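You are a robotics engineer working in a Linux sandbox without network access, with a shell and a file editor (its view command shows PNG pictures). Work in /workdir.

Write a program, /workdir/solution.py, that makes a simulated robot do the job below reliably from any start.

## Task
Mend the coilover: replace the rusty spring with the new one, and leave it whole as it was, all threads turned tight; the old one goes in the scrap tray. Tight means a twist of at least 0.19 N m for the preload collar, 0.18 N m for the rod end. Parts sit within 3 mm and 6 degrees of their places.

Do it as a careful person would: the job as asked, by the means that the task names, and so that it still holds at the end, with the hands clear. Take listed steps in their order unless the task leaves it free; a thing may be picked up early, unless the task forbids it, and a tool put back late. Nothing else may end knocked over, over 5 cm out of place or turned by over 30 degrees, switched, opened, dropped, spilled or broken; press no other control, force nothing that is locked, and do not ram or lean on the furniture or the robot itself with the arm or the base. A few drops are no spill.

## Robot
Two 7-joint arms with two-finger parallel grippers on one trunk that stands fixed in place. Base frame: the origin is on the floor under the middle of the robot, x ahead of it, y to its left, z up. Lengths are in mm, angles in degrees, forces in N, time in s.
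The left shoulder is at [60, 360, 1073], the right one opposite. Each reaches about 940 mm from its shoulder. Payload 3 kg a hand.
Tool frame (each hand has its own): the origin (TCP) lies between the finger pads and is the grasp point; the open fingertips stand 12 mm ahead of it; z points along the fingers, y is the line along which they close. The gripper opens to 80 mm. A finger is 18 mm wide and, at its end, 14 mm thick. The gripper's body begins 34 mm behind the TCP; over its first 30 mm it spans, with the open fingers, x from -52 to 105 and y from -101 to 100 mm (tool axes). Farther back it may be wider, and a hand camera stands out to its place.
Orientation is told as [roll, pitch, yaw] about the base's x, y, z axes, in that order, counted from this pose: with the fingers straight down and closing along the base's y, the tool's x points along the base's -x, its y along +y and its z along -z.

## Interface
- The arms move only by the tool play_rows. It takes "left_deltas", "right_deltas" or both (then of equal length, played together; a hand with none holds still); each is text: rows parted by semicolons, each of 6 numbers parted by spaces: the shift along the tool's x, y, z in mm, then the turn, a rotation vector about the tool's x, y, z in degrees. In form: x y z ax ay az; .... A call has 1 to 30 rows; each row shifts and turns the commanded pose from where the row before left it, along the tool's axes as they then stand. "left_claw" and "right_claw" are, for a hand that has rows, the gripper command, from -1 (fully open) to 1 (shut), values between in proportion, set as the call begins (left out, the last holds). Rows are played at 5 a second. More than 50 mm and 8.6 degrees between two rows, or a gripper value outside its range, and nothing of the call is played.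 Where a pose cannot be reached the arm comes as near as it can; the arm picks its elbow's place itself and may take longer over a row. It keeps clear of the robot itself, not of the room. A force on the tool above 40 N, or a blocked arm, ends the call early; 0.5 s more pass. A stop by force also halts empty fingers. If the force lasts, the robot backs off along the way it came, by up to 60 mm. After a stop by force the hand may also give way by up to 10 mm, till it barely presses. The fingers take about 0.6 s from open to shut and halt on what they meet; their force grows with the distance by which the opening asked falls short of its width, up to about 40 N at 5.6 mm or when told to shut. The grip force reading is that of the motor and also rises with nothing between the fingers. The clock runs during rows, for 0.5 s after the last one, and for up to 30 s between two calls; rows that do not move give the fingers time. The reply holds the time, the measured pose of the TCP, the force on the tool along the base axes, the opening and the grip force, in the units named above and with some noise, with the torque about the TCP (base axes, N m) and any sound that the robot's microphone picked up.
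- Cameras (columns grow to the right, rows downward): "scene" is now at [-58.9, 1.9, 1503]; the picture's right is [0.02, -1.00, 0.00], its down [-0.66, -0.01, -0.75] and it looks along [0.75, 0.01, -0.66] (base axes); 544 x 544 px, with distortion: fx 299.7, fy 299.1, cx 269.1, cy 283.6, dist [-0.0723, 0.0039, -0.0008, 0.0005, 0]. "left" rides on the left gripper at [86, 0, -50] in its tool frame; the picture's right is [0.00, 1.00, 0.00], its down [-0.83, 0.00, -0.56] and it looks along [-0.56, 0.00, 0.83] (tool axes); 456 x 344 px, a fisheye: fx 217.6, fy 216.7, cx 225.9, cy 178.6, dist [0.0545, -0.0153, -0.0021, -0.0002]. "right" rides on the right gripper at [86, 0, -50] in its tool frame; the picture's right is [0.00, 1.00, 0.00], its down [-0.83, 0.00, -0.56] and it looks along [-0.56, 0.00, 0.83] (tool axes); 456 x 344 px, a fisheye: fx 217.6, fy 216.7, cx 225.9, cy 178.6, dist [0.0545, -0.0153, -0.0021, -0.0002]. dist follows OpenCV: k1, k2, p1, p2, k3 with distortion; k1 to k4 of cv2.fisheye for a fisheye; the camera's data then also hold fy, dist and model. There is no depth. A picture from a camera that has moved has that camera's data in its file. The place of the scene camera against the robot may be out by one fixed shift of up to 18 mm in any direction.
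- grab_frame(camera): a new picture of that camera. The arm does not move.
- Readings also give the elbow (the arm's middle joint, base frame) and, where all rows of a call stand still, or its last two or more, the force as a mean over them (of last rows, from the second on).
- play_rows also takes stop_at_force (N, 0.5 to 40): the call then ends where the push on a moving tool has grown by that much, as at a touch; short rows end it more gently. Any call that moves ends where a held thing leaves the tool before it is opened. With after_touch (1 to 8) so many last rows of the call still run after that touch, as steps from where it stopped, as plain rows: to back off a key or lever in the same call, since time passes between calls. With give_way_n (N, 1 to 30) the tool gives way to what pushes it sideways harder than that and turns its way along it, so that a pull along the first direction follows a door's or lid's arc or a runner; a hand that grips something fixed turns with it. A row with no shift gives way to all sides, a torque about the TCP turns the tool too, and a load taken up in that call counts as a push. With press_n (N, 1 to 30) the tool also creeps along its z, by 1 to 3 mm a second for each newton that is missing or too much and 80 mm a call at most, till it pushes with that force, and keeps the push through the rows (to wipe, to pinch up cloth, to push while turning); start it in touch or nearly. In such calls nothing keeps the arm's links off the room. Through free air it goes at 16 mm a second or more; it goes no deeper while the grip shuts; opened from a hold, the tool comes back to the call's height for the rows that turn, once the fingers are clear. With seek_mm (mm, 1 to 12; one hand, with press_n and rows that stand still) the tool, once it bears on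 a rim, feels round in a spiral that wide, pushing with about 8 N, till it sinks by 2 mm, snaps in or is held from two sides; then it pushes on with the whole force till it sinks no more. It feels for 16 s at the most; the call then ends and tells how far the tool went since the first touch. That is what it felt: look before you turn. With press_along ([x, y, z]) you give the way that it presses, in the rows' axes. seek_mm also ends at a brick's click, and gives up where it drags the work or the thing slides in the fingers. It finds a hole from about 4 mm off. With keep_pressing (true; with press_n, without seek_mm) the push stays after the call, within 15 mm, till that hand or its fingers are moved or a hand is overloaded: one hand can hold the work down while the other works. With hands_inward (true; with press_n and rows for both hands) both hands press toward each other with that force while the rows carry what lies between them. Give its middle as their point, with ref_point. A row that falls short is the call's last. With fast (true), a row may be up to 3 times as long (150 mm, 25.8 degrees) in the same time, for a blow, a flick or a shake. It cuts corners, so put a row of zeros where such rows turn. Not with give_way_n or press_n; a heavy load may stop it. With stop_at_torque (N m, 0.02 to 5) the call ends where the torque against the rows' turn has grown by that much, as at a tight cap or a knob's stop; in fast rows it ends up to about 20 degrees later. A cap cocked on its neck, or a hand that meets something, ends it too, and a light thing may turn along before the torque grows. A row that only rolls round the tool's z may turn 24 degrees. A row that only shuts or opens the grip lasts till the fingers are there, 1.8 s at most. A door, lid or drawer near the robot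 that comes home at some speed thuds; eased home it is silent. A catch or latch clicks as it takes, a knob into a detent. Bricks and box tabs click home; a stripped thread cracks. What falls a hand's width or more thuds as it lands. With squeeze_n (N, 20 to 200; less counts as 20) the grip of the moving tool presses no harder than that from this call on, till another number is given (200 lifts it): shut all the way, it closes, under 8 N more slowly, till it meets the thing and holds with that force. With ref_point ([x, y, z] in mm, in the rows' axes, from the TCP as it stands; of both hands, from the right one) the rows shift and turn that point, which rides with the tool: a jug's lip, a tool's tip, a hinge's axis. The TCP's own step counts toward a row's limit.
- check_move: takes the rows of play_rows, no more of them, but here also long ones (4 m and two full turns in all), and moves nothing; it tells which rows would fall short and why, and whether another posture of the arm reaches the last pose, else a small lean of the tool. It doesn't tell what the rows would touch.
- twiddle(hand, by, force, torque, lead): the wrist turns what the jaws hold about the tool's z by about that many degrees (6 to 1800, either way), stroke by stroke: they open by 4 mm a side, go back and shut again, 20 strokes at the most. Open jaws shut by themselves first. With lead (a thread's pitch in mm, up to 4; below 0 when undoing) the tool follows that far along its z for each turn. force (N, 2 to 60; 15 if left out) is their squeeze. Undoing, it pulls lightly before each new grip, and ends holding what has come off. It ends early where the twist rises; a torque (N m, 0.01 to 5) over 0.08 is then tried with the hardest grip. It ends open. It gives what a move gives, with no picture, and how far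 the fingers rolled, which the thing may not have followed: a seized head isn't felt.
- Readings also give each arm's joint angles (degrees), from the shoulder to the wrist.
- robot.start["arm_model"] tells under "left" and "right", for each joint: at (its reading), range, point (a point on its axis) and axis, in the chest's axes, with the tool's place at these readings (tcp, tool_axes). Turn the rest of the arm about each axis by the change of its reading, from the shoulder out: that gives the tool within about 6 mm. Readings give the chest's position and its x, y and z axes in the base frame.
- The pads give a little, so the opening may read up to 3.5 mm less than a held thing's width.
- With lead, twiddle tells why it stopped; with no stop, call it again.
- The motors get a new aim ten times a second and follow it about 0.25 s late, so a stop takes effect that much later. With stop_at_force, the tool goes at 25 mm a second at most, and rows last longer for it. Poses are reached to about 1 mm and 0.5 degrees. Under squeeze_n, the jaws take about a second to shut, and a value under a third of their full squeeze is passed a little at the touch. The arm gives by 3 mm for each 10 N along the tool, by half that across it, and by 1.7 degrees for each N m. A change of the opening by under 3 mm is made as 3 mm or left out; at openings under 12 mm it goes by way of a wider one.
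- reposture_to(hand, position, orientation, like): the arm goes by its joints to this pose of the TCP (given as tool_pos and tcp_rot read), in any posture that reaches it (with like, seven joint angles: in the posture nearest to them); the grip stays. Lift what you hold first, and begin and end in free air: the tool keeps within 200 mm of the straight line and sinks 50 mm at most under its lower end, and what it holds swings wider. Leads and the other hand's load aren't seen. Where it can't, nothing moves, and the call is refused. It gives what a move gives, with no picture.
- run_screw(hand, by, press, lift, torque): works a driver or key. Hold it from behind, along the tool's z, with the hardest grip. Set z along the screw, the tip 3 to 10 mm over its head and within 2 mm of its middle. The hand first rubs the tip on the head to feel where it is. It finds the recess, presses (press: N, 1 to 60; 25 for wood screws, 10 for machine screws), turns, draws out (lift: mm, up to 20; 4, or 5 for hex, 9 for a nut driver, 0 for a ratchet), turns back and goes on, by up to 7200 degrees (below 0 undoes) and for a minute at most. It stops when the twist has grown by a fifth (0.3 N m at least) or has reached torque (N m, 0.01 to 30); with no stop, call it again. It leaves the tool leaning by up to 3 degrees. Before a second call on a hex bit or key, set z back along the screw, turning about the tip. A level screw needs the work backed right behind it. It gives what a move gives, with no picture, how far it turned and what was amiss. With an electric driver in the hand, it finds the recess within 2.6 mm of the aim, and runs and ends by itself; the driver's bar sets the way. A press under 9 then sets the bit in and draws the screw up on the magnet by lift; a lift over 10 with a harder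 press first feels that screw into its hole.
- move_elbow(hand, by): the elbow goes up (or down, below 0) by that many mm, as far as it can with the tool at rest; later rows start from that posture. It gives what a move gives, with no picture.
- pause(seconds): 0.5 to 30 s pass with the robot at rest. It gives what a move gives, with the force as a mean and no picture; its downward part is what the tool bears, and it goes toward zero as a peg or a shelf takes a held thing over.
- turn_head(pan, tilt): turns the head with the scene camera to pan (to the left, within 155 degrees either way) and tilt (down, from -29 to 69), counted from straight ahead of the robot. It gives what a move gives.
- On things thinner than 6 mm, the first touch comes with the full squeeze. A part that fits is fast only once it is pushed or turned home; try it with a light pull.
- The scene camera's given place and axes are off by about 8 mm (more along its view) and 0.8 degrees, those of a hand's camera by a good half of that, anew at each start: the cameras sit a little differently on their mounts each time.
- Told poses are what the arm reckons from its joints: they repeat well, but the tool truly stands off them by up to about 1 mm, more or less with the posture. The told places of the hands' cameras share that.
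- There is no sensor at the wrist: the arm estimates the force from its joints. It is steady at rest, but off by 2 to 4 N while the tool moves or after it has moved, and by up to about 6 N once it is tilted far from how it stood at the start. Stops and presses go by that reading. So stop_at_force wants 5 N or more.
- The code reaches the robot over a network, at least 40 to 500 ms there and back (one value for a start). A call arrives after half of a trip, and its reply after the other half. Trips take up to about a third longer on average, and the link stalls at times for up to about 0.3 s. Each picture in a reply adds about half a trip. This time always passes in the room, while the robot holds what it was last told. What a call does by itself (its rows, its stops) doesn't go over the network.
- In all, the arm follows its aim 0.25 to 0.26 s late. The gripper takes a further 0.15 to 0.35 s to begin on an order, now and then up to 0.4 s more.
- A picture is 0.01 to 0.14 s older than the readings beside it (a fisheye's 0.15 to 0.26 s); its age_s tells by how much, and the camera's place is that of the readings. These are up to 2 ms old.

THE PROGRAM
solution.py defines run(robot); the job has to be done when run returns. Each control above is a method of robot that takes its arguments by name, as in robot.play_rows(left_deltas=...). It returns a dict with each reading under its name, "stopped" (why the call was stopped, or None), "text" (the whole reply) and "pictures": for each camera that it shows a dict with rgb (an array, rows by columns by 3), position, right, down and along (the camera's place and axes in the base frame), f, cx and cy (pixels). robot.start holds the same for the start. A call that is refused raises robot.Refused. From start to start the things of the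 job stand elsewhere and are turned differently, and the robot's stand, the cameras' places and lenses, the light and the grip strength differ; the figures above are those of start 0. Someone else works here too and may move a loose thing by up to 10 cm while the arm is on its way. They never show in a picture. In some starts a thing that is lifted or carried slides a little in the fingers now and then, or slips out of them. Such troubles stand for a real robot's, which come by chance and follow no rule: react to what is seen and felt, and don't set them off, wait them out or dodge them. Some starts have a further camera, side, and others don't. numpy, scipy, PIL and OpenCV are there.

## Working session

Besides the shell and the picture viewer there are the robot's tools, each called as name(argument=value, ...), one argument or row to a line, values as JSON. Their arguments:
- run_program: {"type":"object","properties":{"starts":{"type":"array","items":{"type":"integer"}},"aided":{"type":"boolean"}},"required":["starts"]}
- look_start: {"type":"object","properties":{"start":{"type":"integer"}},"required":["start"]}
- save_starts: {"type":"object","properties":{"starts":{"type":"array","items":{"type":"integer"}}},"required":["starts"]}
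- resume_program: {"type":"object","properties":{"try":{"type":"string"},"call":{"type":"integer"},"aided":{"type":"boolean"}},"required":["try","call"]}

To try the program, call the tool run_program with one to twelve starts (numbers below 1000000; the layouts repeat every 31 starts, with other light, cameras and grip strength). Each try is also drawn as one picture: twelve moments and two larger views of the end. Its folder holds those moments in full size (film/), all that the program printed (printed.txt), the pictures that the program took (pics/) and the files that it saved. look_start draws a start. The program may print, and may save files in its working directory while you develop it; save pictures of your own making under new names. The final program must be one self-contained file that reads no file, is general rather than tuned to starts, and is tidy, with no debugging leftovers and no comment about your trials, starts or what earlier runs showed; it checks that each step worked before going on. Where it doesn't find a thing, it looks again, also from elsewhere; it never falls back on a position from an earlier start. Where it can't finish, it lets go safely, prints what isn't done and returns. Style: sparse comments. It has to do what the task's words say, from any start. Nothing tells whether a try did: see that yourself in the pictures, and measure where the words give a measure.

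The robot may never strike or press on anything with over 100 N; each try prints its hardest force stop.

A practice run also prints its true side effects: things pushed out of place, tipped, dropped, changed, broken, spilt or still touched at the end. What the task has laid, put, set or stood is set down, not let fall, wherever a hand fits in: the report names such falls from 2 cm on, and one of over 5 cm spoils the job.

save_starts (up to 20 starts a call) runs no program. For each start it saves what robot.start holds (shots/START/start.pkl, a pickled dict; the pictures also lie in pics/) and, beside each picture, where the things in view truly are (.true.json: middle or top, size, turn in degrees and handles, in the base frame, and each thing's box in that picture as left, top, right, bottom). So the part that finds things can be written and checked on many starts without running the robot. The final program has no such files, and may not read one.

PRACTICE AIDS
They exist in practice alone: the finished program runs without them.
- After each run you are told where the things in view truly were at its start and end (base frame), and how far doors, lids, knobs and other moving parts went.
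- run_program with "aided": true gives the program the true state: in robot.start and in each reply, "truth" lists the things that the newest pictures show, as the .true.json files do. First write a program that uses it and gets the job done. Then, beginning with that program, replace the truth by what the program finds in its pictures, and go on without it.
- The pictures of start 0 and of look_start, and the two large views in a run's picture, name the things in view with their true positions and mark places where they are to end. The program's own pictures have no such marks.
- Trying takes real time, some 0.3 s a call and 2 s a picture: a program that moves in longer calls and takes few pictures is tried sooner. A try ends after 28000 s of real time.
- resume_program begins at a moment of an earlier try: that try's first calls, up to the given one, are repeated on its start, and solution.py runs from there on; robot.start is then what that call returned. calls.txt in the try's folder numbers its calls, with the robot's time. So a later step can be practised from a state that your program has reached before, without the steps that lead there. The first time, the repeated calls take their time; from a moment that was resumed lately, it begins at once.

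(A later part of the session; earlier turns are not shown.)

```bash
        T = self.bench.where[name]
        return norm(apply(T, MODELS[name].middle) - apply(self.bench.home(name), MODELS[name].middle)) < 2.5

    def slide_on(self, name):
        """Fit a part that drops over the damper's rod."""
        bench = self.bench
        self.locate(name)
        if self.is_home(name):
            return
        goals = [bench.home(name) @ turn(a * Z) for a in AROUND]
        self.take(name, goals)
        self.lift_off()
        goal = self.carry(goals)
        if name == NEW and self.lower(goal, -25) < 27:
            self.has_slid()
        for shift in np.r_[[0 * Z], ring(1.5, 0, 4), ring(3, 0, 6, 30)]:
            self.move(frame(shift + (self.part[2, 3] - goal[2, 3] + 1) * Z) @ goal @ inv(self.hold))
            if self.lower(frame(shift) @ goal) < 1.5:
                break
            if self.has_slid():
                raise Retry(f'the {name} slid in the fingers')
        else:
            raise Retry(f'the {name} does not go down to its place')
        self.release()
        self.confirm(name)
        if not self.is_home(name):
            raise Retry(f'the {name} does not sit in its place')

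    def start_end(self):
        """Set the rod end on the rod and turn it until the thread has caught."""
        bench, arm = self.bench, self.arm
        if not self.is_off(END):
            return
        yaw = self.eye_yaw(self.heading + 70, 0)
        goals = [self.eye_pose(THREAD, yaw) @ inv(g.pose) for g in FITTING[END]]
        self.take(END, goals)
        self.lift_off()
        goal = self.carry(goals)
        if self.slid:
            raise Retry('the rod end slid in the fingers')
        rod, quality = fit(ROD, raised(bench.rig, ROD_TIP - 9), [arm.look()], [X, Y])
        for shift in np.r_[[0 * Z] * 2, ring(1.5, 0, 4)]:
            self.move(frame(shift + 6 * Z) @ goal @ inv(self.hold))
            if abs(self.lower(frame(shift) @ goal) - 0.5) < 2.5 and not self.has_slid():
                angle = -twist_of(arm.pose) - TWIST
                arm.play([[0, 0, 1.5, 0, 0, 0]])
                arm.roll(angle, step=12)
                self.check_grip()
                if self.is_caught():
                    return self.release()
            self.move(raised(arm.pose, 6))
            if self.has_slid() or self.slid:
                break
        raise Retry('the thread of the rod end does not catch')

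    def tighten(self):
        raise NotImplementedError

    def attempt(self, step):
        for _ in range(8):
            try:
                if self.held:
                    self.clear_hand()
                step()
                return True
            except Retry as trouble:
                print(f'Trying again: {trouble}.')
                if not self.held:
                    self.clear_hand()
        return False

    def steps(self):
        return [('find the coilover, the new spring and the tray', self.survey),
                ('take off the rod end', self.remove_end),
                ('take off the spring seat', self.remove_seat),
                ('put the rusty spring in the tray', self.scrap_spring),
                ('fit the new spring', lambda: self.slide_on(NEW)),
                ('refit the spring seat', lambda: self.slide_on(SEAT)),
                ('refit the rod end', self.start_end),
                ('tighten the rod end', self.tighten)]


def run(robot):
    mechanic = Mechanic(robot)
    mechanic.stow_left_arm()
    steps = mechanic.steps()
    while steps and mechanic.attempt(steps[0][1]):
        steps.pop(0)
    print('Not done: ' + '; '.join(name for name, _ in steps) + '.' if steps else 'The coilover is mended.')
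E
python3 - <<'E'
g=open('/workdir/src/10_geometry.py').read()
g=g.replace("from functools import cached_property\nfrom itertools import combinations\n","from collections import namedtuple\nfrom functools import cached_property\nfrom itertools import combinations, islice\nfrom operator import itemgetter\n")
open('/workdir/src/10_geometry.py','w').write(g)
s=open('/workdir/src/40_arm.py').read()
s=s.replace('''    def roll(self, angle, step=22, **options):
        """Turn about the upright tool's axis, rising as the thread does."""''','''    def roll(self, angle, step=23, rise=PITCH, **options):
        """Turn about the upright tool's axis, rising by so much for each turn."""''').replace("-angle / 360 * PITCH / n","-angle / 360 * rise / n")
open('/workdir/src/40_arm.py','w').write(s)
l=open('/workdir/tmp/lib.py').read()
l=l.replace("NAMES={'new spring':'spring','old spring':'rusty spring','seat':'top spring seat','rod end':'rod end','tray':'scrap tray',","NAMES={NEW:'spring',OLD:'rusty spring',SEAT:'top spring seat',END:'rod end',TRAY:'scrap tray',")
open('/workdir/tmp/lib.py','w').write(l)
E
cat > tmp/dev.py <<'E'

# ---- dev hooks
import pickle as _pk, sys as _sys, time as _time, traceback as _tb, builtins as _bi
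np.set_printoptions(precision=1, suppress=True, linewidth=200)
_N={NEW:'spring',OLD:'rusty spring',SEAT:'top spring seat',END:'rod end',TRAY:'scrap tray'}
class _D: n=0; calls=0; t=0; truth={}; f=None; m=None; last=None
def _log(*a):
    if _D.f is None: _D.f=open('log.txt','w')
    _bi.print('[%3d %5.0f]'%(_D.calls,_D.t),*a,file=_D.f,flush=True)
def print(*a): _log('>>>',*a); _bi.print(*a)
def _ps(name,T):
    if T is None: return 'None'
    c=apply(T,MODELS[name].middle); s='%s yaw %.0f tilt %.0f'%(c,bearing(T[:,0]),tilt(T)); t=_D.truth.get(_N[name])
    return s+(' ERR %s (yaw %.0f tilt %d)'%(c-t['centre'],t['yaw'],t['tilt']) if t else '')
class _Robot:
    def __init__(s,r): s._r=r; s.start=r.start; s.Refused=r.Refused
    def __getattr__(s,k):
        def f(**kw):
            _D.calls+=1; r=getattr(s._r,k)(**kw); _D.t=r.get('time',_D.t)
            if k=='grab_frame': _D.raw=r.get('truth'); _D.truth={t['name']:t for t in r.get('truth') or []}
            elif k=='check_move':
                if 'every row' not in r['text']: _log('   check:',r['text'][:170])
            else:
                _D.last=r
                ex=[l[:110] for l in r['text'].split('\n') if not l.startswith(('left_','right_','chest','head','time','right joints','left joints'))]
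                _log('     .',r['right_tool_pos'],r['right_tcp_rot'],'F',r['right_contact_force'],'Tz',r['right_ft_torque'][2],'gap',r['right_finger_gap'],'q',np.rint(r['right_joint angles']).astype(int),*ex)
            return r
        return f
def _wrap(cls,name,after=None,before=None):
    f=getattr(cls,name)
    def g(self,*a,**k):
        if before: _log(name,before(self,*a))
        r=f(self,*a,**k)
        if after: _log('  ',name,after(self,r,*a))
        return r
    setattr(cls,name,g)
def _saved(s,v):
    _D.n+=1; fr=_sys._getframe(2); tag='%03d_%s'%(_D.n,fr.f_code.co_name)
    _pk.dump(dict(pic=v.picture,truth=_D.raw,p=at(s.pose),R=s.pose[:3,:3],gap=s.gap,trim=s.trim),open(tag+'.pkl','wb')); return tag
_wrap(Arm,'look',_saved)
_wrap(Bench,'on_axis',lambda s,r,n,*a:'%s q %.2f %s'%(n,r[1],_ps(n,r[0])))
_wrap(Bench,'on_bench',lambda s,r,n,*a:'%s q %.2f %s'%(n,r[1],_ps(n,r[0])))
_wrap(Bench,'free_spot',lambda s,r,*a:r)
_m=Bench.match
def _match(s,n,T,v):
    r=_m(s,n,T,v)
    if _sys._getframe(1).f_code.co_name not in ('on_bench','<genexpr>'): _log('   match %s q %.2f %s'%(n,r[1],_ps(n,r[0])))
    return r
Bench.match=_match
_g=Handler.gauge
def _gauge(s,h,v,doubt=1):
    r=_g(s,h,v,doubt)
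    if doubt==1: _log('   gauge q %.2f'%r[1],at(r[0]),'turn',turn_of(r[0]@inv(h)),_ps(s.held,v.tool@r[0]))
    return r
Handler.gauge=_gauge
_wrap(Handler,'has_slid',lambda s,r:'%s hold %s %s'%(r,at(s.hold),_ps(s.held,s.part)))
_wrap(Handler,'lower',lambda s,r,*a:'%.1f'%r)
_wrap(Handler,'close_on',before=lambda s,n,g:'%s grasp %s lean %.0f twist %.0f'%(n,at(g.pose),180-tilt(s.arm.pose),twist_of(s.arm.pose)))
_wrap(Mechanic,'recalibrate',lambda s,r:str(np.round(s.arm.trim,2).tolist()))
_wrap(Mechanic,'is_caught',lambda s,r:r)
_wrap(Mechanic,'guide_is_down',lambda s,r:(r,_D.truth.get('spring guide',{}).get('centre')))
def _state(m,tag):
    d={k:v for k,v in m.__dict__.items() if k not in('robot','arm','views','bench')}
    _pk.dump((d,m.bench and {k:(np.float32(v) if k in('cells','space') else v) for k,v in m.bench.__dict__.items()},m.arm.trim),open('state_%s.pk'%tag,'wb'))
_at=Mechanic.attempt
def _attempt(s,step):
    _D.m=s; _log('=====STEP',getattr(step,'__name__','')); _state(s,'%03d'%_D.calls); return _at(s,step)
Mechanic.attempt=_attempt
_run=run
def run(robot):
    try: _run(_Robot(robot))
    except Exception: print(_tb.format_exc()[-900:])
    _log('END cpu %.0f'%_time.process_time())
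E
cat > tmp/build.py <<'E'
import glob,sys
s=''.join(open(f).read() for f in sorted(glob.glob('/workdir/src/*.py')))
for extra in sys.argv[1:]: s+=open('/workdir/tmp/%s.py'%extra).read()
open('/workdir/solution.py','w').write(s); exec(compile(s,'solution.py','exec'),{}); print(len(s.split('\n')),'lines')
E
cat > tmp/x_tight.py <<'E'

def _tighten(self):
    arm=self.arm
    height,yaw=self.reach_eye(-20)
    _log('TIGHT start',height,yaw)
    total=0
    for k in range(14):
        room=yaw-middle_yaw(at(self.bench.rig))+TWIST; angle=min(180,room)
        if height>1.5:
            ok=arm.roll(-angle,stop_at_torque=0.6); yaw=twist_of(arm.pose)+middle_yaw(at(arm.pose)); height-=angle/360*PITCH
        else:
            g0=arm.gap; done=False
            for j in range(int(angle/6)):
                arm.roll(-6); yaw-=6; height-=6/360*PITCH
                my=twist_of(arm.pose)+middle_yaw(at(arm.pose))
                _log('TW cmd %.1f wind %.2f Tz %.2f gap %.1f h %.2f'%(yaw,my-yaw,arm.torque,arm.gap,height))
                if arm.gap>g0+0.9: done=True; break
            if done: break
        self.regrip(height,yaw,180); yaw+=180
    arm.look(); _log(_D.truth['rod end'],_D.truth['damper'],_D.truth['top spring seat'])
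    arm.jaws(40); arm.move(raised(arm.pose,40)); self.confirm(END)
Mechanic.tighten=_tighten
E
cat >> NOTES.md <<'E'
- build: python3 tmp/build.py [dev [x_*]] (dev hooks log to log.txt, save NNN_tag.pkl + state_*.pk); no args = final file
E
python3 tmp/build.py dev x_tight
```

```text
1257 lines
```

```bash
cd /workdir && wc -l src/*.py tmp/dev.py tmp/x_tight.py && cat src/10_geometry.py src/20_models.py src/30_vision.py
```

```text
   89 src/10_geometry.py
   69 src/20_models.py
  230 src/30_vision.py
  118 src/40_arm.py
   86 src/50_bench.py
  279 src/60_job.py
  290 src/70_steps.py
   73 tmp/dev.py
   22 tmp/x_tight.py
 1256 total
"""Swap the rusty spring of a coilover for the new one. Lengths in mm, angles in degrees."""
from collections import namedtuple
from functools import cached_property
from itertools import combinations, islice
from operator import itemgetter

import cv2
import numpy as np
from scipy.ndimage import gaussian_filter1d
from scipy.optimize import least_squares
from scipy.spatial import cKDTree
from scipy.spatial.transform import Rotation

X, Y, Z = np.eye(3)
norm, inv = np.linalg.norm, np.linalg.inv


def unit(v):
    return v / (norm(v, axis=-1, keepdims=True) + 1e-12)


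def wrap(angle, period=360):
    return (angle + period / 2) % period - period / 2


def bearing(v):
    return np.degrees(np.arctan2(v[1], v[0]))


def frame(place=(0, 0, 0), axes=np.eye(3)):
    T = np.eye(4)
    T[:3, :3], T[:3, 3] = axes, place
    return T


def turn(vector):
    return frame(axes=Rotation.from_rotvec(vector, degrees=True).as_matrix())


def motion(step):
    return frame(step[:3]) @ turn(step[3:])


def turn_of(T):
    return Rotation.from_matrix(T[:3, :3]).as_rotvec(degrees=True)


def at(T):
    return T[:3, 3].copy()


def apply(T, points):
    return np.asarray(points, float) @ T[:3, :3].T + T[:3, 3]


def about(point, motion):
    return frame(point) @ motion @ frame(-point)


def tilt(T):
    return np.degrees(np.arccos(np.clip(T[2, 2], -1, 1)))


def ring(radius, z, n=36, phase=0):
    a = np.radians(phase + np.arange(n) * 360 / n)
    return np.c_[radius * np.cos(a), radius * np.sin(a), np.full(n, z)]


def drum(radius, low, high, n=36, phase=0):
    return np.r_[ring(radius, low, n, phase), ring(radius, high, n, phase)]


def grid(xs, ys, zs):
    return np.stack(np.meshgrid(xs, ys, zs), -1).reshape(-1, 3).astype(float)


def fence(x, y, zs):
    return np.r_[grid(np.linspace(-x, x, 21), [-y, y], zs), grid([-x, x], np.linspace(-y, y, 29), zs)]


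def hand(place, yaw=0, lean=0):
    """The tool pointing down, then leaning ahead along its yaw with the camera on the low side."""
    return frame(place) @ turn(yaw * Z) @ turn((180 - lean) * Y)


def raised(T, height):
    return frame(height * Z) @ T


class Model:
    """Shells of convex pieces; the origin is the middle of the foot and z points up."""

    def __init__(self, colour, proof, shells, spins=(0,), fallen=None):
        self.colour, self.proof, self.shells, self.spins = colour, proof, shells, spins
        self.points = np.concatenate([piece for shell in shells for piece in shell])
        self.cloud = self.points[np.unique(np.rint(self.points / 6), axis=0, return_index=True)[1]]
        ways = np.r_[ring(1, 0, 12), ring(1, 1, 12, 15), ring(1, -1, 12, 15), [Z, -Z]]
        self.hull = self.points[np.unique((self.points @ ways.T).argmax(0))]
        self.middle = self.points[:, 2].max() / 2 * Z
        self.rests = [np.eye(4)]
        if fallen:
            T = turn(fallen * X) @ frame(-self.middle)
            self.rests.append(frame(-self.lowest(T) * Z) @ T)

    def lowest(self, T):
        return apply(T, self.points)[:, 2].min()


def wire(low, high, turns):
    loop = apply(frame(23.6 * X) @ turn(90 * X), ring(3, 0, 12))
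    loops = [apply(turn(360 * turns * s * Z), loop) + (low + s * (high - low)) * Z
             for s in np.linspace(0, 1, 24 * turns + 1)]
    return [np.r_[a, b] for a, b in zip(loops, loops[1:])]


NEW, OLD, SEAT, END, TRAY = 'new spring', 'rusty spring', 'spring seat', 'rod end', 'scrap tray'
COIL = [wire(3, 3, 1) + wire(3.5, 104.7, 6) + wire(105, 105, 1)]
EYE = np.r_[apply(frame(30 * Z) @ turn(90 * X), drum(12.8, -5, 5)), grid([-6.5, 6.5], [-5, 5], [16])]
MODELS = {
    NEW: Model('blue', 0.28, COIL, range(0, 360, 60), 90),
    OLD: Model('rust', 0.22, COIL, range(0, 360, 60), 90),
    SEAT: Model('gold', 0.2, [[drum(19, 0, 6.4)], [drum(26.2, 6.4, 10.5)], [drum(14, 10.5, 19)],
                              [ring(5.25, 19)], [ring(5.25, 0)]], fallen=180),
    END: Model('steel', 0.32, [[drum(7.8, 0, 16, 6, 30)], [EYE]], range(0, 180, 30), 96),
    TRAY: Model('red', 0.25, [[fence(59, 84, [0, 20, 40])]]),
}
PLATE = Model('blue', 0.2, [[fence(46, 62, [0, 6])]])
ROD = Model('steel', 0.25, [[drum(4, 0, 9)]])
BLOCK = fence(21, 28, range(0, 55, 9))
DAMPER = np.concatenate([ring(np.interp(z, [80, 88, 142, 165, 166], [27, 17, 17, 11, 5]), z, 18)
                         for z in range(58, 209, 6)])
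HOME = {NEW: 79, OLD: 79, SEAT: 180.3, END: 199.3}  # height of each part's foot over the bench
ROD_TIP, THREAD, PITCH = 208, 7.5, 1.25

Grasp = namedtuple('Grasp', 'pose width touch')


def grasps(height, leans, spins, width, pad=(0, 0), touch=False):
    """Tool poses in the part's frame that put the point pad (tool x, z) on its axis at this height."""
    return [Grasp(hand(height * Z, spin, lean) @ frame([-pad[0], 0, -pad[1]]), width, touch)
            for lean in leans for spin in spins]


AROUND, FACES, RIM = range(0, 360, 15), (0, 180), (90, 270)
OTHER_END = about(MODELS[NEW].middle, turn(180 * X))
BY_END = grasps(93, (35, 42, 50, 0, -20), AROUND, 53) + grasps(98, (57,), AROUND, 53, (-3, 6))
BY_END += [g._replace(pose=OTHER_END @ g.pose) for g in BY_END]
BY_SIDE = [g for height in (20, 54, 88) for g in grasps(height, (-130, -90, -50, 90), AROUND, 53)]
FITTING = {NEW: BY_END, OLD: BY_END,
           SEAT: grasps(23.6, (0,), AROUND, 28, touch=True),
           END: grasps(31.5, (0,), FACES, 12)}
SHIFTING = {NEW: BY_END + BY_SIDE, OLD: BY_END + BY_SIDE,
            SEAT: FITTING[SEAT] + grasps(8.5, (0, 30), AROUND, 53, (2, 5.5), True)
            + grasps(8.5, (180, -150), AROUND, 53, (2, 3.5), True),
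            END: FITTING[END] + grasps(35, (30, -30), FACES, 12) + grasps(31.5, (0, 35, -35), RIM, 26)
            + grasps(31, (-62, 130), RIM, 26, (5.5, 8), True) + grasps(31, (-96, 96), RIM, 26, (0, 7), True)}


def ramp(x, low, high):
    return np.clip((x - low) / (high - low), 0, 1)


def sample(image, uv):
    uv = uv.astype(np.float32)
    flat = uv.reshape(-1, uv.shape[-2], 2)
    parts = [cv2.remap(image, flat[i:i + 30000], None, cv2.INTER_LINEAR) for i in range(0, len(flat), 30000)]
    return np.concatenate(parts).reshape(uv.shape[:-1] + image.shape[2:])


def outline(model, T, eye, count=150, size=480):
    """Points on the model's visible outlines as seen from eye, and their outward directions."""
    ahead = unit(apply(T, model.middle) - eye)
    side = unit(np.cross(ahead, [0.6, 0.8, 0.01]))
    camera = frame(eye, np.c_[side, np.cross(ahead, side), ahead])
    shells = [apply(inv(camera) @ T, np.array(shell)) for shell in model.shells]
    scale = (size / 2 - 8) / max(np.abs(s[..., :2] / s[..., 2:]).max() for s in shells)
    nearer = np.zeros((size, size), np.uint8)
    points, outward = [], []
    for shell in sorted(shells, key=lambda s: norm(s.mean((0, 1)))):
        flat = shell[..., :2] / shell[..., 2:] * scale + size / 2
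        mask = np.zeros_like(nearer)
        for piece in np.rint(flat * 16).astype(np.int32):
            cv2.fillConvexPoly(mask, cv2.convexHull(piece), 255, shift=4)
        u, v = np.concatenate(cv2.findContours(mask, cv2.RETR_LIST, cv2.CHAIN_APPROX_NONE)[0])[:, 0].T
        u, v = np.array([u, v])[:, nearer[v, u] == 0]
        soft = cv2.GaussianBlur(mask.astype(np.float32), (0, 0), 2.5)
        outward.append(unit(np.c_[soft[v, u - 1] - soft[v, u + 1], soft[v - 1, u] - soft[v + 1, u], 0 * u]))
        depth = shell.reshape(-1, 3)[cKDTree(flat.reshape(-1, 2)).query(np.c_[u, v])[1], 2:]
        points.append(np.c_[(u - size / 2) / scale, (v - size / 2) / scale, 0 * u + 1] * depth)
        nearer |= mask
    points, outward = np.concatenate(points), np.concatenate(outward)
    pick = np.linspace(0, len(points) - 1, count).astype(int)
    return apply(camera, points[pick]), outward[pick] @ camera[:3, :3].T


class View:
    """A picture of the hand's fisheye camera. trim corrects its place on the mount."""

    def __init__(self, picture, tool, gap, trim):
        self.picture, self.tool, self.gap = picture, tool, gap
        self.rgb = np.asarray(picture['rgb'], np.uint8)
        axes = np.c_[picture['right'], picture['down'], picture['along']]
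        self.told = frame(picture['position'], Rotation.from_matrix(axes).as_matrix())
        self.focus = np.array([picture['f'], picture['fy']])
        self.centre = np.array([picture['cx'], picture['cy']]) - 0.5
        self.adjust(trim)

    def adjust(self, trim):
        self.camera = self.told @ motion(trim)

    def bend(self, angle):
        return angle * np.polyval([*self.picture['dist'][::-1], 1], angle ** 2)

    def project(self, points):
        d = apply(inv(self.camera), points)
        r = np.hypot(d[..., :1], d[..., 1:2]) + 1e-9
        return d[..., :2] / r * self.bend(np.minimum(np.arctan2(r, d[..., 2:]), 1.5)) * self.focus + self.centre

    def rays(self, uv):
        d, table = (uv - self.centre) / self.focus, np.linspace(0, 1.5, 400)
        angle = np.interp(norm(d, axis=1, keepdims=True), self.bend(table), table)
        return np.c_[unit(d) * np.sin(angle), np.cos(angle)] @ self.camera[:3, :3].T

    def cover(self, pieces, grow=0):
        mask = np.zeros(self.rgb.shape[:2], np.float32)
        for piece in pieces:
            cv2.fillConvexPoly(mask, cv2.convexHull(np.rint(self.project(piece)).astype(np.int32)), 1)
        return cv2.dilate(mask, np.ones((2 * grow + 1,) * 2, np.uint8))

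    @cached_property
    def clear(self):
        """1 where neither the lens's rim nor the hand is in the way."""
        half = self.gap / 2
        finger = [grid([-9, 9], [half, half + 14], [-5, 12.5]),
                  np.r_[grid([-9, 9], [half + 8, half + 14], [-5]), grid([-10, 10], [half + 18, half + 26], [-24])],
                  grid([-11, 11], [half + 11, half + 26], [-23, -34])]
        pieces = [piece * [1, side, 1] for piece in finger for side in (1, -1)]
        pieces += [grid([-14, 14], [y, y + 20], [-33, -70]) for y in range(-160, 160, 20)]
        mask = 1 - self.cover([apply(self.tool, piece) for piece in pieces], 2)
        v, u = np.indices(mask.shape)
        return mask * (np.hypot(u - self.centre[0], v - self.centre[1]) < 1.13 * self.focus[0])

    @cached_property
    def smooth(self):
        return cv2.GaussianBlur(np.float32(self.rgb), (0, 0), 0.6) + 10

    @cached_property
    def colours(self):
        a, b = np.moveaxis(-np.diff(np.log(self.smooth)), 2, 0)
        woody = (a > 0.05) & (b > 0.15) & (b - a > -0.02) & (b - 0.6 * a < 0.34)
        vivid = np.hypot(a, b) / np.median(np.r_[np.hypot(a, b)[woody], 0.35]).item()
        light = self.smooth.mean(2)
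        shade, crease = (light / (cv2.medianBlur(np.uint8(light - 10), n) + np.float32(10)) for n in (51, 7))
        blue = ramp(a + b, 0, -0.45)
        grey = np.maximum(ramp(vivid, 0.75, 0.45), ramp(shade, 0.8, 0.55) * ramp(abs(b - a - 0.05), 0.2, 0.1))
        return {'blue': blue,
                'gold': ramp(b - 0.6 * a, 0.28, 0.52),
                'red': ramp(a - b, 0.3, 0.55),
                'rust': ramp(a - b, -0.04, 0.1) * ramp(a - b, 0.55, 0.35) * ramp(a, 0.1, 0.2),
                'steel': grey * (1 - cv2.dilate(blue, np.ones((5, 5)))),
                'wood': np.float32(woody & (crease > 0.88))}

    def edges(self, colour, uv, normal, reach):
        """How well each place along each normal serves as the rim of a thing of this colour."""
        steps = np.arange(-4 * reach - 6, 4 * reach + 7) / 4
        line = uv[:, None] + steps[:, None] * normal[:, None]
        across = normal[:, None, ::-1] * [1, -1]
        seen = sum(sample(np.dstack([self.smooth, self.colours[colour]]), line + s * across) for s in (-1, 0, 1)) / 3
        jump = norm(seen[:, 8:-2, :3] - seen[:, 2:-8, :3], axis=2)
        peak = (jump[:, 1:-1] >= jump[:, 2:]) & (jump[:, 1:-1] > jump[:, :-2])
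        change = np.log((seen[:, 9:-3, :3] + 1) / (seen[:, 3:-9, :3] + 1))
        contrast = change.mean(2) ** 2 + 2 * (np.diff(change) ** 2).sum(2)
        strength = contrast / (contrast + 0.12 ** 2)
        plain = {'steel': 0.7, 'gold': 0.4}.get(colour, 0.1)
        tint = plain + (1 - plain) * ramp(seen[:, :-12, 3] - seen[:, 12:, 3], 0, 0.6)
        return peak * strength * tint * sample(self.clear, line[:, 6:-6])


def calibrate(views):
    """The trim that makes the rays to matching features meet, or None if too few match."""
    sift = cv2.SIFT_create(contrastThreshold=0.02, enable_precise_upscale=True)
    found = [sift.detectAndCompute(cv2.cvtColor(v.rgb, cv2.COLOR_RGB2GRAY),
                                   cv2.erode(np.uint8(v.clear), np.ones((9, 9)))) for v in views]
    pairs = []
    for (a, (keys_a, marks_a)), (b, (keys_b, marks_b)) in combinations(zip(views, found), 2):
        if min(len(keys_a), len(keys_b)) > 2 and norm(at(a.camera) - at(b.camera)) > 30:
            uv = [keys_a[m.queryIdx].pt + keys_b[m.trainIdx].pt
                  for m, other in cv2.BFMatcher().knnMatch(marks_a, marks_b, k=2)
                  if m.distance < 0.7 * other.distance and keys_a[m.queryIdx].size < 8]
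            pairs.append((a, b, np.reshape(uv, (-1, 4))))
    if not pairs:
        return None
    doubt = np.array([4, 4, 4, 0.3, 0.3, 0.3])

    def misses(x):
        for view in views:
            view.adjust(x * doubt)
        out = [0.3 * x]
        for a, b, uv in pairs:
            ray_a, ray_b, base = a.rays(uv[:, :2]), b.rays(uv[:, 2:]), unit(at(a.camera) - at(b.camera))
            lever = norm(np.c_[np.cross(base, ray_a), np.cross(base, ray_b)], axis=1)
            out.append(a.focus[0] * (np.cross(base, ray_a) * ray_b).sum(1) / lever)
        return np.concatenate(out)

    x = np.zeros(6)
    for scale in (3, 1, 0.4):
        x = least_squares(misses, x, loss='cauchy', f_scale=scale).x
    return x * doubt if (np.abs(misses(x)) < 1).sum() > 80 else None


def fit(model, T, views, shifts, turns=(), reaches=(8, 4, 3)):
    """Pull the model's outline onto the edges in the views, by steps of the order of these shift
    and turn vectors. Returns the pose and the share of the outline that found an edge."""
    free = np.array([[*s, 0, 0, 0] for s in shifts] + [[0, 0, 0, *t] for t in turns])
    moved = np.zeros(len(free))
    for reach in reaches:
        middle = apply(T, model.middle)
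        slopes, edges = [], []
        for view in views:
            points, outward = outline(model, T, at(view.camera), 100 + len(model.shells[0]))
            uv = view.project(points)
            shown = sample(view.clear, uv) > 0.99
            if shown.mean() < 0.25:
                continue
            points, outward, uv = points[shown], outward[shown], uv[shown]
            normal = unit(view.project(points + 0.1 * outward) - uv)
            shifts = [view.project(apply(about(middle, motion(s)), points)) - uv for s in free / 100]
            slopes.append(100 * (shifts * normal).sum(2).T)
            edges.append(view.edges(model.colour, uv, normal, reach))
        if not edges:
            return T, 0.0
        slopes, edges = np.concatenate(slopes), np.concatenate(edges)
        offsets = np.arange(-4 * reach, 4 * reach + 1) / 4
        step = np.zeros(len(free))
        if reach > 4:
            soft = np.pad(gaussian_filter1d(edges, 4, axis=1, mode='constant'), ((0, 0), (1, 1)))
            trials = np.random.default_rng(0).normal(size=(1500, len(free))) * np.linspace(0, 1.2, 1500)[:, None]
            for width in (1, 0.3):
                tried = step + width * trials
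                index = np.clip(np.rint(4 * (tried @ slopes.T + reach)).astype(int) + 1, 0, soft.shape[1] - 1)
                step = tried[soft[np.arange(len(soft)), index].sum(1).argmax()]
        for blur in np.geomspace(1.5, 0.6, 12):
            pull = edges * np.exp(-0.5 * ((offsets - (slopes @ step)[:, None]) / blur) ** 2)
            total = pull.sum(1)
            weight = total / (total + 0.2)
            wanted = pull @ offsets / (total + 1e-9)
            step = np.linalg.solve((slopes.T * weight) @ slopes + 3 * np.eye(len(free)),
                                   (slopes.T * weight) @ wanted - 3 * moved)
        moved += step
        T = about(middle, motion(step @ free)) @ T
    return T, float(pull.max(1).mean())


def likeness(model, T, places, views, layers):
    """For the model shifted from T to each place: how much more of its colour lies within its
    outline than around it. layers holds, for each view, the weighted colour and the weight."""
    ways = ring(1, 0, 12)[:, :2]
    score = weight = 0
    for view, layer in zip(views, layers):
        uv = view.project(places[:, None] + apply(T, model.hull))
        rim = np.take_along_axis(uv, (uv @ ways.T).argmax(1)[..., None], 1)
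        rim, around = (np.hstack([r, (r + np.roll(r, 1, 1)) / 2]) for r in (rim, rim + 4 * ways))
        middle = rim.mean(1, keepdims=True)
        within = sample(layer, np.hstack([middle + s * (rim - middle) for s in (0.4, 0.8)])).mean(1)
        around = sample(layer, around).mean(1)
        score = score + within[:, 0] - within[:, 1] * (around[:, 0] + 0.03) / (around[:, 1] + 0.03)
        weight = weight + within[:, 1]
    return score / (weight + 0.3)


def search(model, poses, places, views, layers):
    """The likeliest of these poses shifted to these places, best first."""
    found = []
    for T in poses:
        middles = places + apply(T, model.middle)
        hint = sum(sample(cv2.blur(layer[..., 0], (15, 15)), view.project(middles)[:, None])[:, 0]
                   for view, layer in zip(views, layers))
        near = places[hint > 0.05]
        if len(near):
            score = likeness(model, T, near, views, layers)
            for _ in range(2):
                best = near[score.argmax()]
                found.append((score.max(), frame(best) @ T))
                score[norm(near - best, axis=1) < 40] = 0
    found.sort(key=lambda f: -f[0])
    return [T for score, T in found[:16] if score > max(0.1, 0.6 * found[0][0])]
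```

```bash
cd /workdir && cat src/40_arm.py src/50_bench.py
```

```text
SHOULDER = np.array([60, -360, 1073.0])
REACH, TWIST = 713, 155
HAND = np.array([[0, y, z, 24] for y in range(-80, 81, 20) for z in (-55, -82)]
                + [[0, 0, z, 50] for z in (-135, -170, -205, -240)]
                + [[-48, y, z, 7] for y in (-11, 11) for z in (-48, -62, -75)]
                + [[88, 0, -64, 22], [55, 0, -80, 12], [0, -75, -135, 27]], float)
FINGER = np.array([[x, 7, z, 7] for x in (-3, 3) for z in (6, -2)] + [[0, 15, -14, 9], [0, 19, -27, 10]], float)


def lean_of(T):
    return unit(np.cross(T[:3, 2], Z)) * (180 - tilt(T))


def middle_yaw(place):
    return bearing(place - SHOULDER) + 43


def twist_of(T):
    """The tool's yaw, counted from the middle of the wrist's range."""
    return wrap(bearing(-(turn(-lean_of(T)) @ T)[:, 0]) - middle_yaw(at(T)))


def wrist_of(T):
    knuckle = at(T) - 207 * T[:3, 2]
    axle = unit(np.cross(T[:3, 2], SHOULDER - knuckle))
    return knuckle + 88 * np.cross(axle, T[:3, 2]), axle


def stretch(T):
    return norm(wrist_of(T)[0] - SHOULDER)


def within_reach(T, spare=15):
    inward = unit((SHOULDER - at(T)) * [1, 1, 0])
    for _ in range(4):
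        T = frame(inward * max(0, stretch(T) - REACH + spare)) @ T
    return T


def balls(T, gap):
    """Centres and radii of balls around the fingers (first), the hand, the wrist and the forearm."""
    finger = FINGER + [0, gap / 2, 0, 0]
    tool = np.r_[finger, finger * [1, -1, 1, 1], HAND]
    wrist, axle = wrist_of(T)
    back = unit(unit(SHOULDER - wrist) + 0.25 * Z)
    arm = [wrist + a * axle + b * back for a in (-60, 0, 60) for b in (0, 60, 120)]
    return np.r_[apply(T, tool[:, :3]), arm], np.r_[tool[:, 3], [58] * len(arm)]


def line(start, goal, step=40, swing=8):
    a, b = (np.r_[at(T), lean_of(T), twist_of(T) + middle_yaw(at(T))] for T in (start, goal))
    d = b - a
    n = int(max(norm(d[:3]) / step, (norm(d[3:6]) + abs(d[6])) / swing)) + 1
    return [motion(s[:6]) @ hand(0 * Z, s[6]) for s in np.linspace(a, b, n + 1)[1:]]


def rows_text(rows):
    return '; '.join(' '.join(f'{v:.3f}' for v in row) for row in rows)


class Arm:
    """The right arm; it alone reaches the coilover."""

    REST = [np.zeros(6)]

    def __init__(self, robot):
        self.robot, self.trim = robot, np.zeros(6)
        self.read(robot.start)

    def read(self, reply):
        axes = Rotation.from_euler('xyz', reply['right_tcp_rot'], degrees=True).as_matrix()
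        self.pose = frame(reply['right_tool_pos'], axes) @ turn(180 * Y)
        self.gap, self.torque = reply['right_finger_gap'], reply['right_ft_torque'][2]

    def play(self, rows, gap=None, **stops):
        """Whether all the rows were played to their end."""
        if gap is not None:
            stops['right_claw'] = float(np.clip(1 - gap / 40, -1, 1))
        for i in range(0, len(rows), 30):
            reply = self.robot.play_rows(right_deltas=rows_text(rows[i:i + 30]), **stops)
            self.read(reply)
            if reply['stopped'] or 'out of reach' in reply['text']:
                return False
        return True

    def rows(self, poses):
        steps = [inv(a) @ b for a, b in zip([self.pose] + poses, poses)]
        return [np.r_[at(step), turn_of(step)] for step in steps]

    def path(self, stations, step=40, swing=8):
        return [T for a, b in zip([self.pose] + stations, stations) for T in line(a, b, step, swing)]

    def can(self, stations):
        try:
            reply = self.robot.check_move(right_deltas=rows_text(self.rows(self.path(stations, 150, 24))))
        except self.robot.Refused:
            return False
        return 'every row is in reach' in reply['text']

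    def move(self, *stations, step=40, **options):
        return self.play(self.rows(self.path(list(stations), step)) + 2 * self.REST, **options)

    def feel(self, goal, force=6):
        """Move gently; whether the goal was reached without a touch."""
        return self.move(goal, step=4, stop_at_force=force)

    def roll(self, angle, step=23, rise=PITCH, **options):
        """Turn about the upright tool's axis, rising by so much for each turn."""
        n = int(abs(angle) / step) + 1
        return self.play([[0, 0, -angle / 360 * rise / n, 0, 0, -angle / n]] * n, **options)

    def jaws(self, gap):
        self.play(self.REST, gap)

    def look(self):
        return View(self.robot.grab_frame(camera='right')['pictures']['right'], self.pose, self.gap, self.trim)


class Retry(Exception):
    """The step went wrong and has to be begun again."""


class Bench:
    """What is known of the things on the bench."""

    def __init__(self, rig):
        self.rig, self.where = rig, {}

    @property
    def level(self):
        return self.rig[2, 3]

    def home(self, name):
        return raised(self.rig, HOME[name])

    def on_damper(self, T):
        return norm((at(T) - at(self.rig))[:2]) < 15 and T[2, 3] > self.level + 60

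    def lift(self, name, T):
        """How far the part has to rise from T to be carried off."""
        return max(0, self.level + ROD_TIP + 10 - MODELS[name].lowest(T)) if self.on_damper(T) else 25

    def obstacles(self, but=None):
        rig = np.r_[DAMPER, BLOCK, grid(range(-46, 47, 7), range(-62, 63, 7), [5])]
        things = [apply(T, MODELS[name].cloud) for name, T in self.where.items() if name != but]
        return cKDTree(np.concatenate([apply(self.rig, rig)] + things))

    def room(self, obstacles, T, gap, load=None):
        centres, radii = balls(T, gap)
        over_bench = (centres[:, 2] - radii - self.level)[2 * len(FINGER):].min()
        if load is not None:
            centres, radii = np.r_[centres, apply(T, load)], np.r_[radii, np.zeros(len(load))]
        return min(over_bench, (obstacles.query(centres, distance_upper_bound=100)[0] - radii).min())

    def layers(self, name, views):
        fixed = [BLOCK, drum(29, 50, 192 if name == END else 165)] + [PLATE.points] * (name == NEW)
        pieces = [apply(self.rig, piece) for piece in fixed]
        weights = [view.clear * (1 - view.cover(pieces, 2)) for view in views]
        return [np.dstack([w * view.colours[MODELS[name].colour], w]) for view, w in zip(views, weights)]

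    def match(self, name, T, views):
        """The pose near T that fits the views best, and how well."""
        model, axis = MODELS[name], T[:3, 2]
        turns = [10 * Z] + [20 * axis] * (name in (NEW, OLD))
        T, _ = fit(model, T, views, [4 * X, 4 * Y], turns, (10, 4))
        return fit(model, T, views, [X, Y, 0.1 * len(views) ** 2 * Z], [t / 3 for t in turns], (3,))

    def on_axis(self, name, views, heights):
        """The pose on the damper, at about one of these heights over its home, that fits best."""
        model = MODELS[name]
        starts = [raised(self.home(name), h) @ turn(spin * Z) for h in heights for spin in model.spins]
        T, _ = max((fit(model, T, views, [0.7 * X, 0.7 * Y, 2 * Z], [15 * Z], (8, 3)) for T in starts), key=itemgetter(1))
        return fit(model, T, views, [0.3 * X, 0.3 * Y, Z], [3 * Z], (3,))

    def on_bench(self, name, views, not_at=()):
        """The resting pose anywhere on the bench that fits best."""
        model = MODELS[name]
        places = grid(range(400, 1080, 6), range(-850, 400, 6), [self.level])
        for place in not_at:
            places = places[norm((places - place)[:, :2], axis=1) > 25]
        coil = name in (NEW, OLD)
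        poses = []
        for rest in model.rests:
            headings = 360 if name == END else 180 if name == TRAY or (coil and tilt(rest)) else 1
            poses += [turn(a * Z) @ rest for a in range(0, headings, 20)]
        best = None, 0
        for T in search(model, poses, places, views, self.layers(name, views))[:5 if coil else 16]:
            for spin in model.spins if coil else [0]:
                best = max(best, self.match(name, T @ turn(spin * Z), views), key=itemgetter(1))
        return best

    def chart(self, views):
        """Note how far each point of the bench is from anything but bare wood."""
        self.cells = grid(range(400, 1000, 2), range(-800, 200, 2), [self.level]).reshape(500, 300, 3)
        bare = [sample(view.colours['wood'] * view.clear, view.project(self.cells)) > 0.5 for view in views]
        self.space = 2 * np.max([cv2.distanceTransform(np.uint8(b), cv2.DIST_L2, 5) for b in bare], axis=0)

    def free_spot(self, name):
        cells, space = self.cells[::5, ::5].reshape(-1, 3), self.space[::5, ::5].ravel()
        space = np.minimum(space + 15, cKDTree(self.obstacles(name).data[:, :2]).query(cells[:, :2])[0])
        awkward = np.maximum(abs(norm((cells - SHOULDER)[:, :2], axis=1) - 640) - 60, 0)
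        return cells[(np.minimum(space, 130) - awkward - 0.15 * norm(cells - at(self.rig), axis=1)).argmax()]
```

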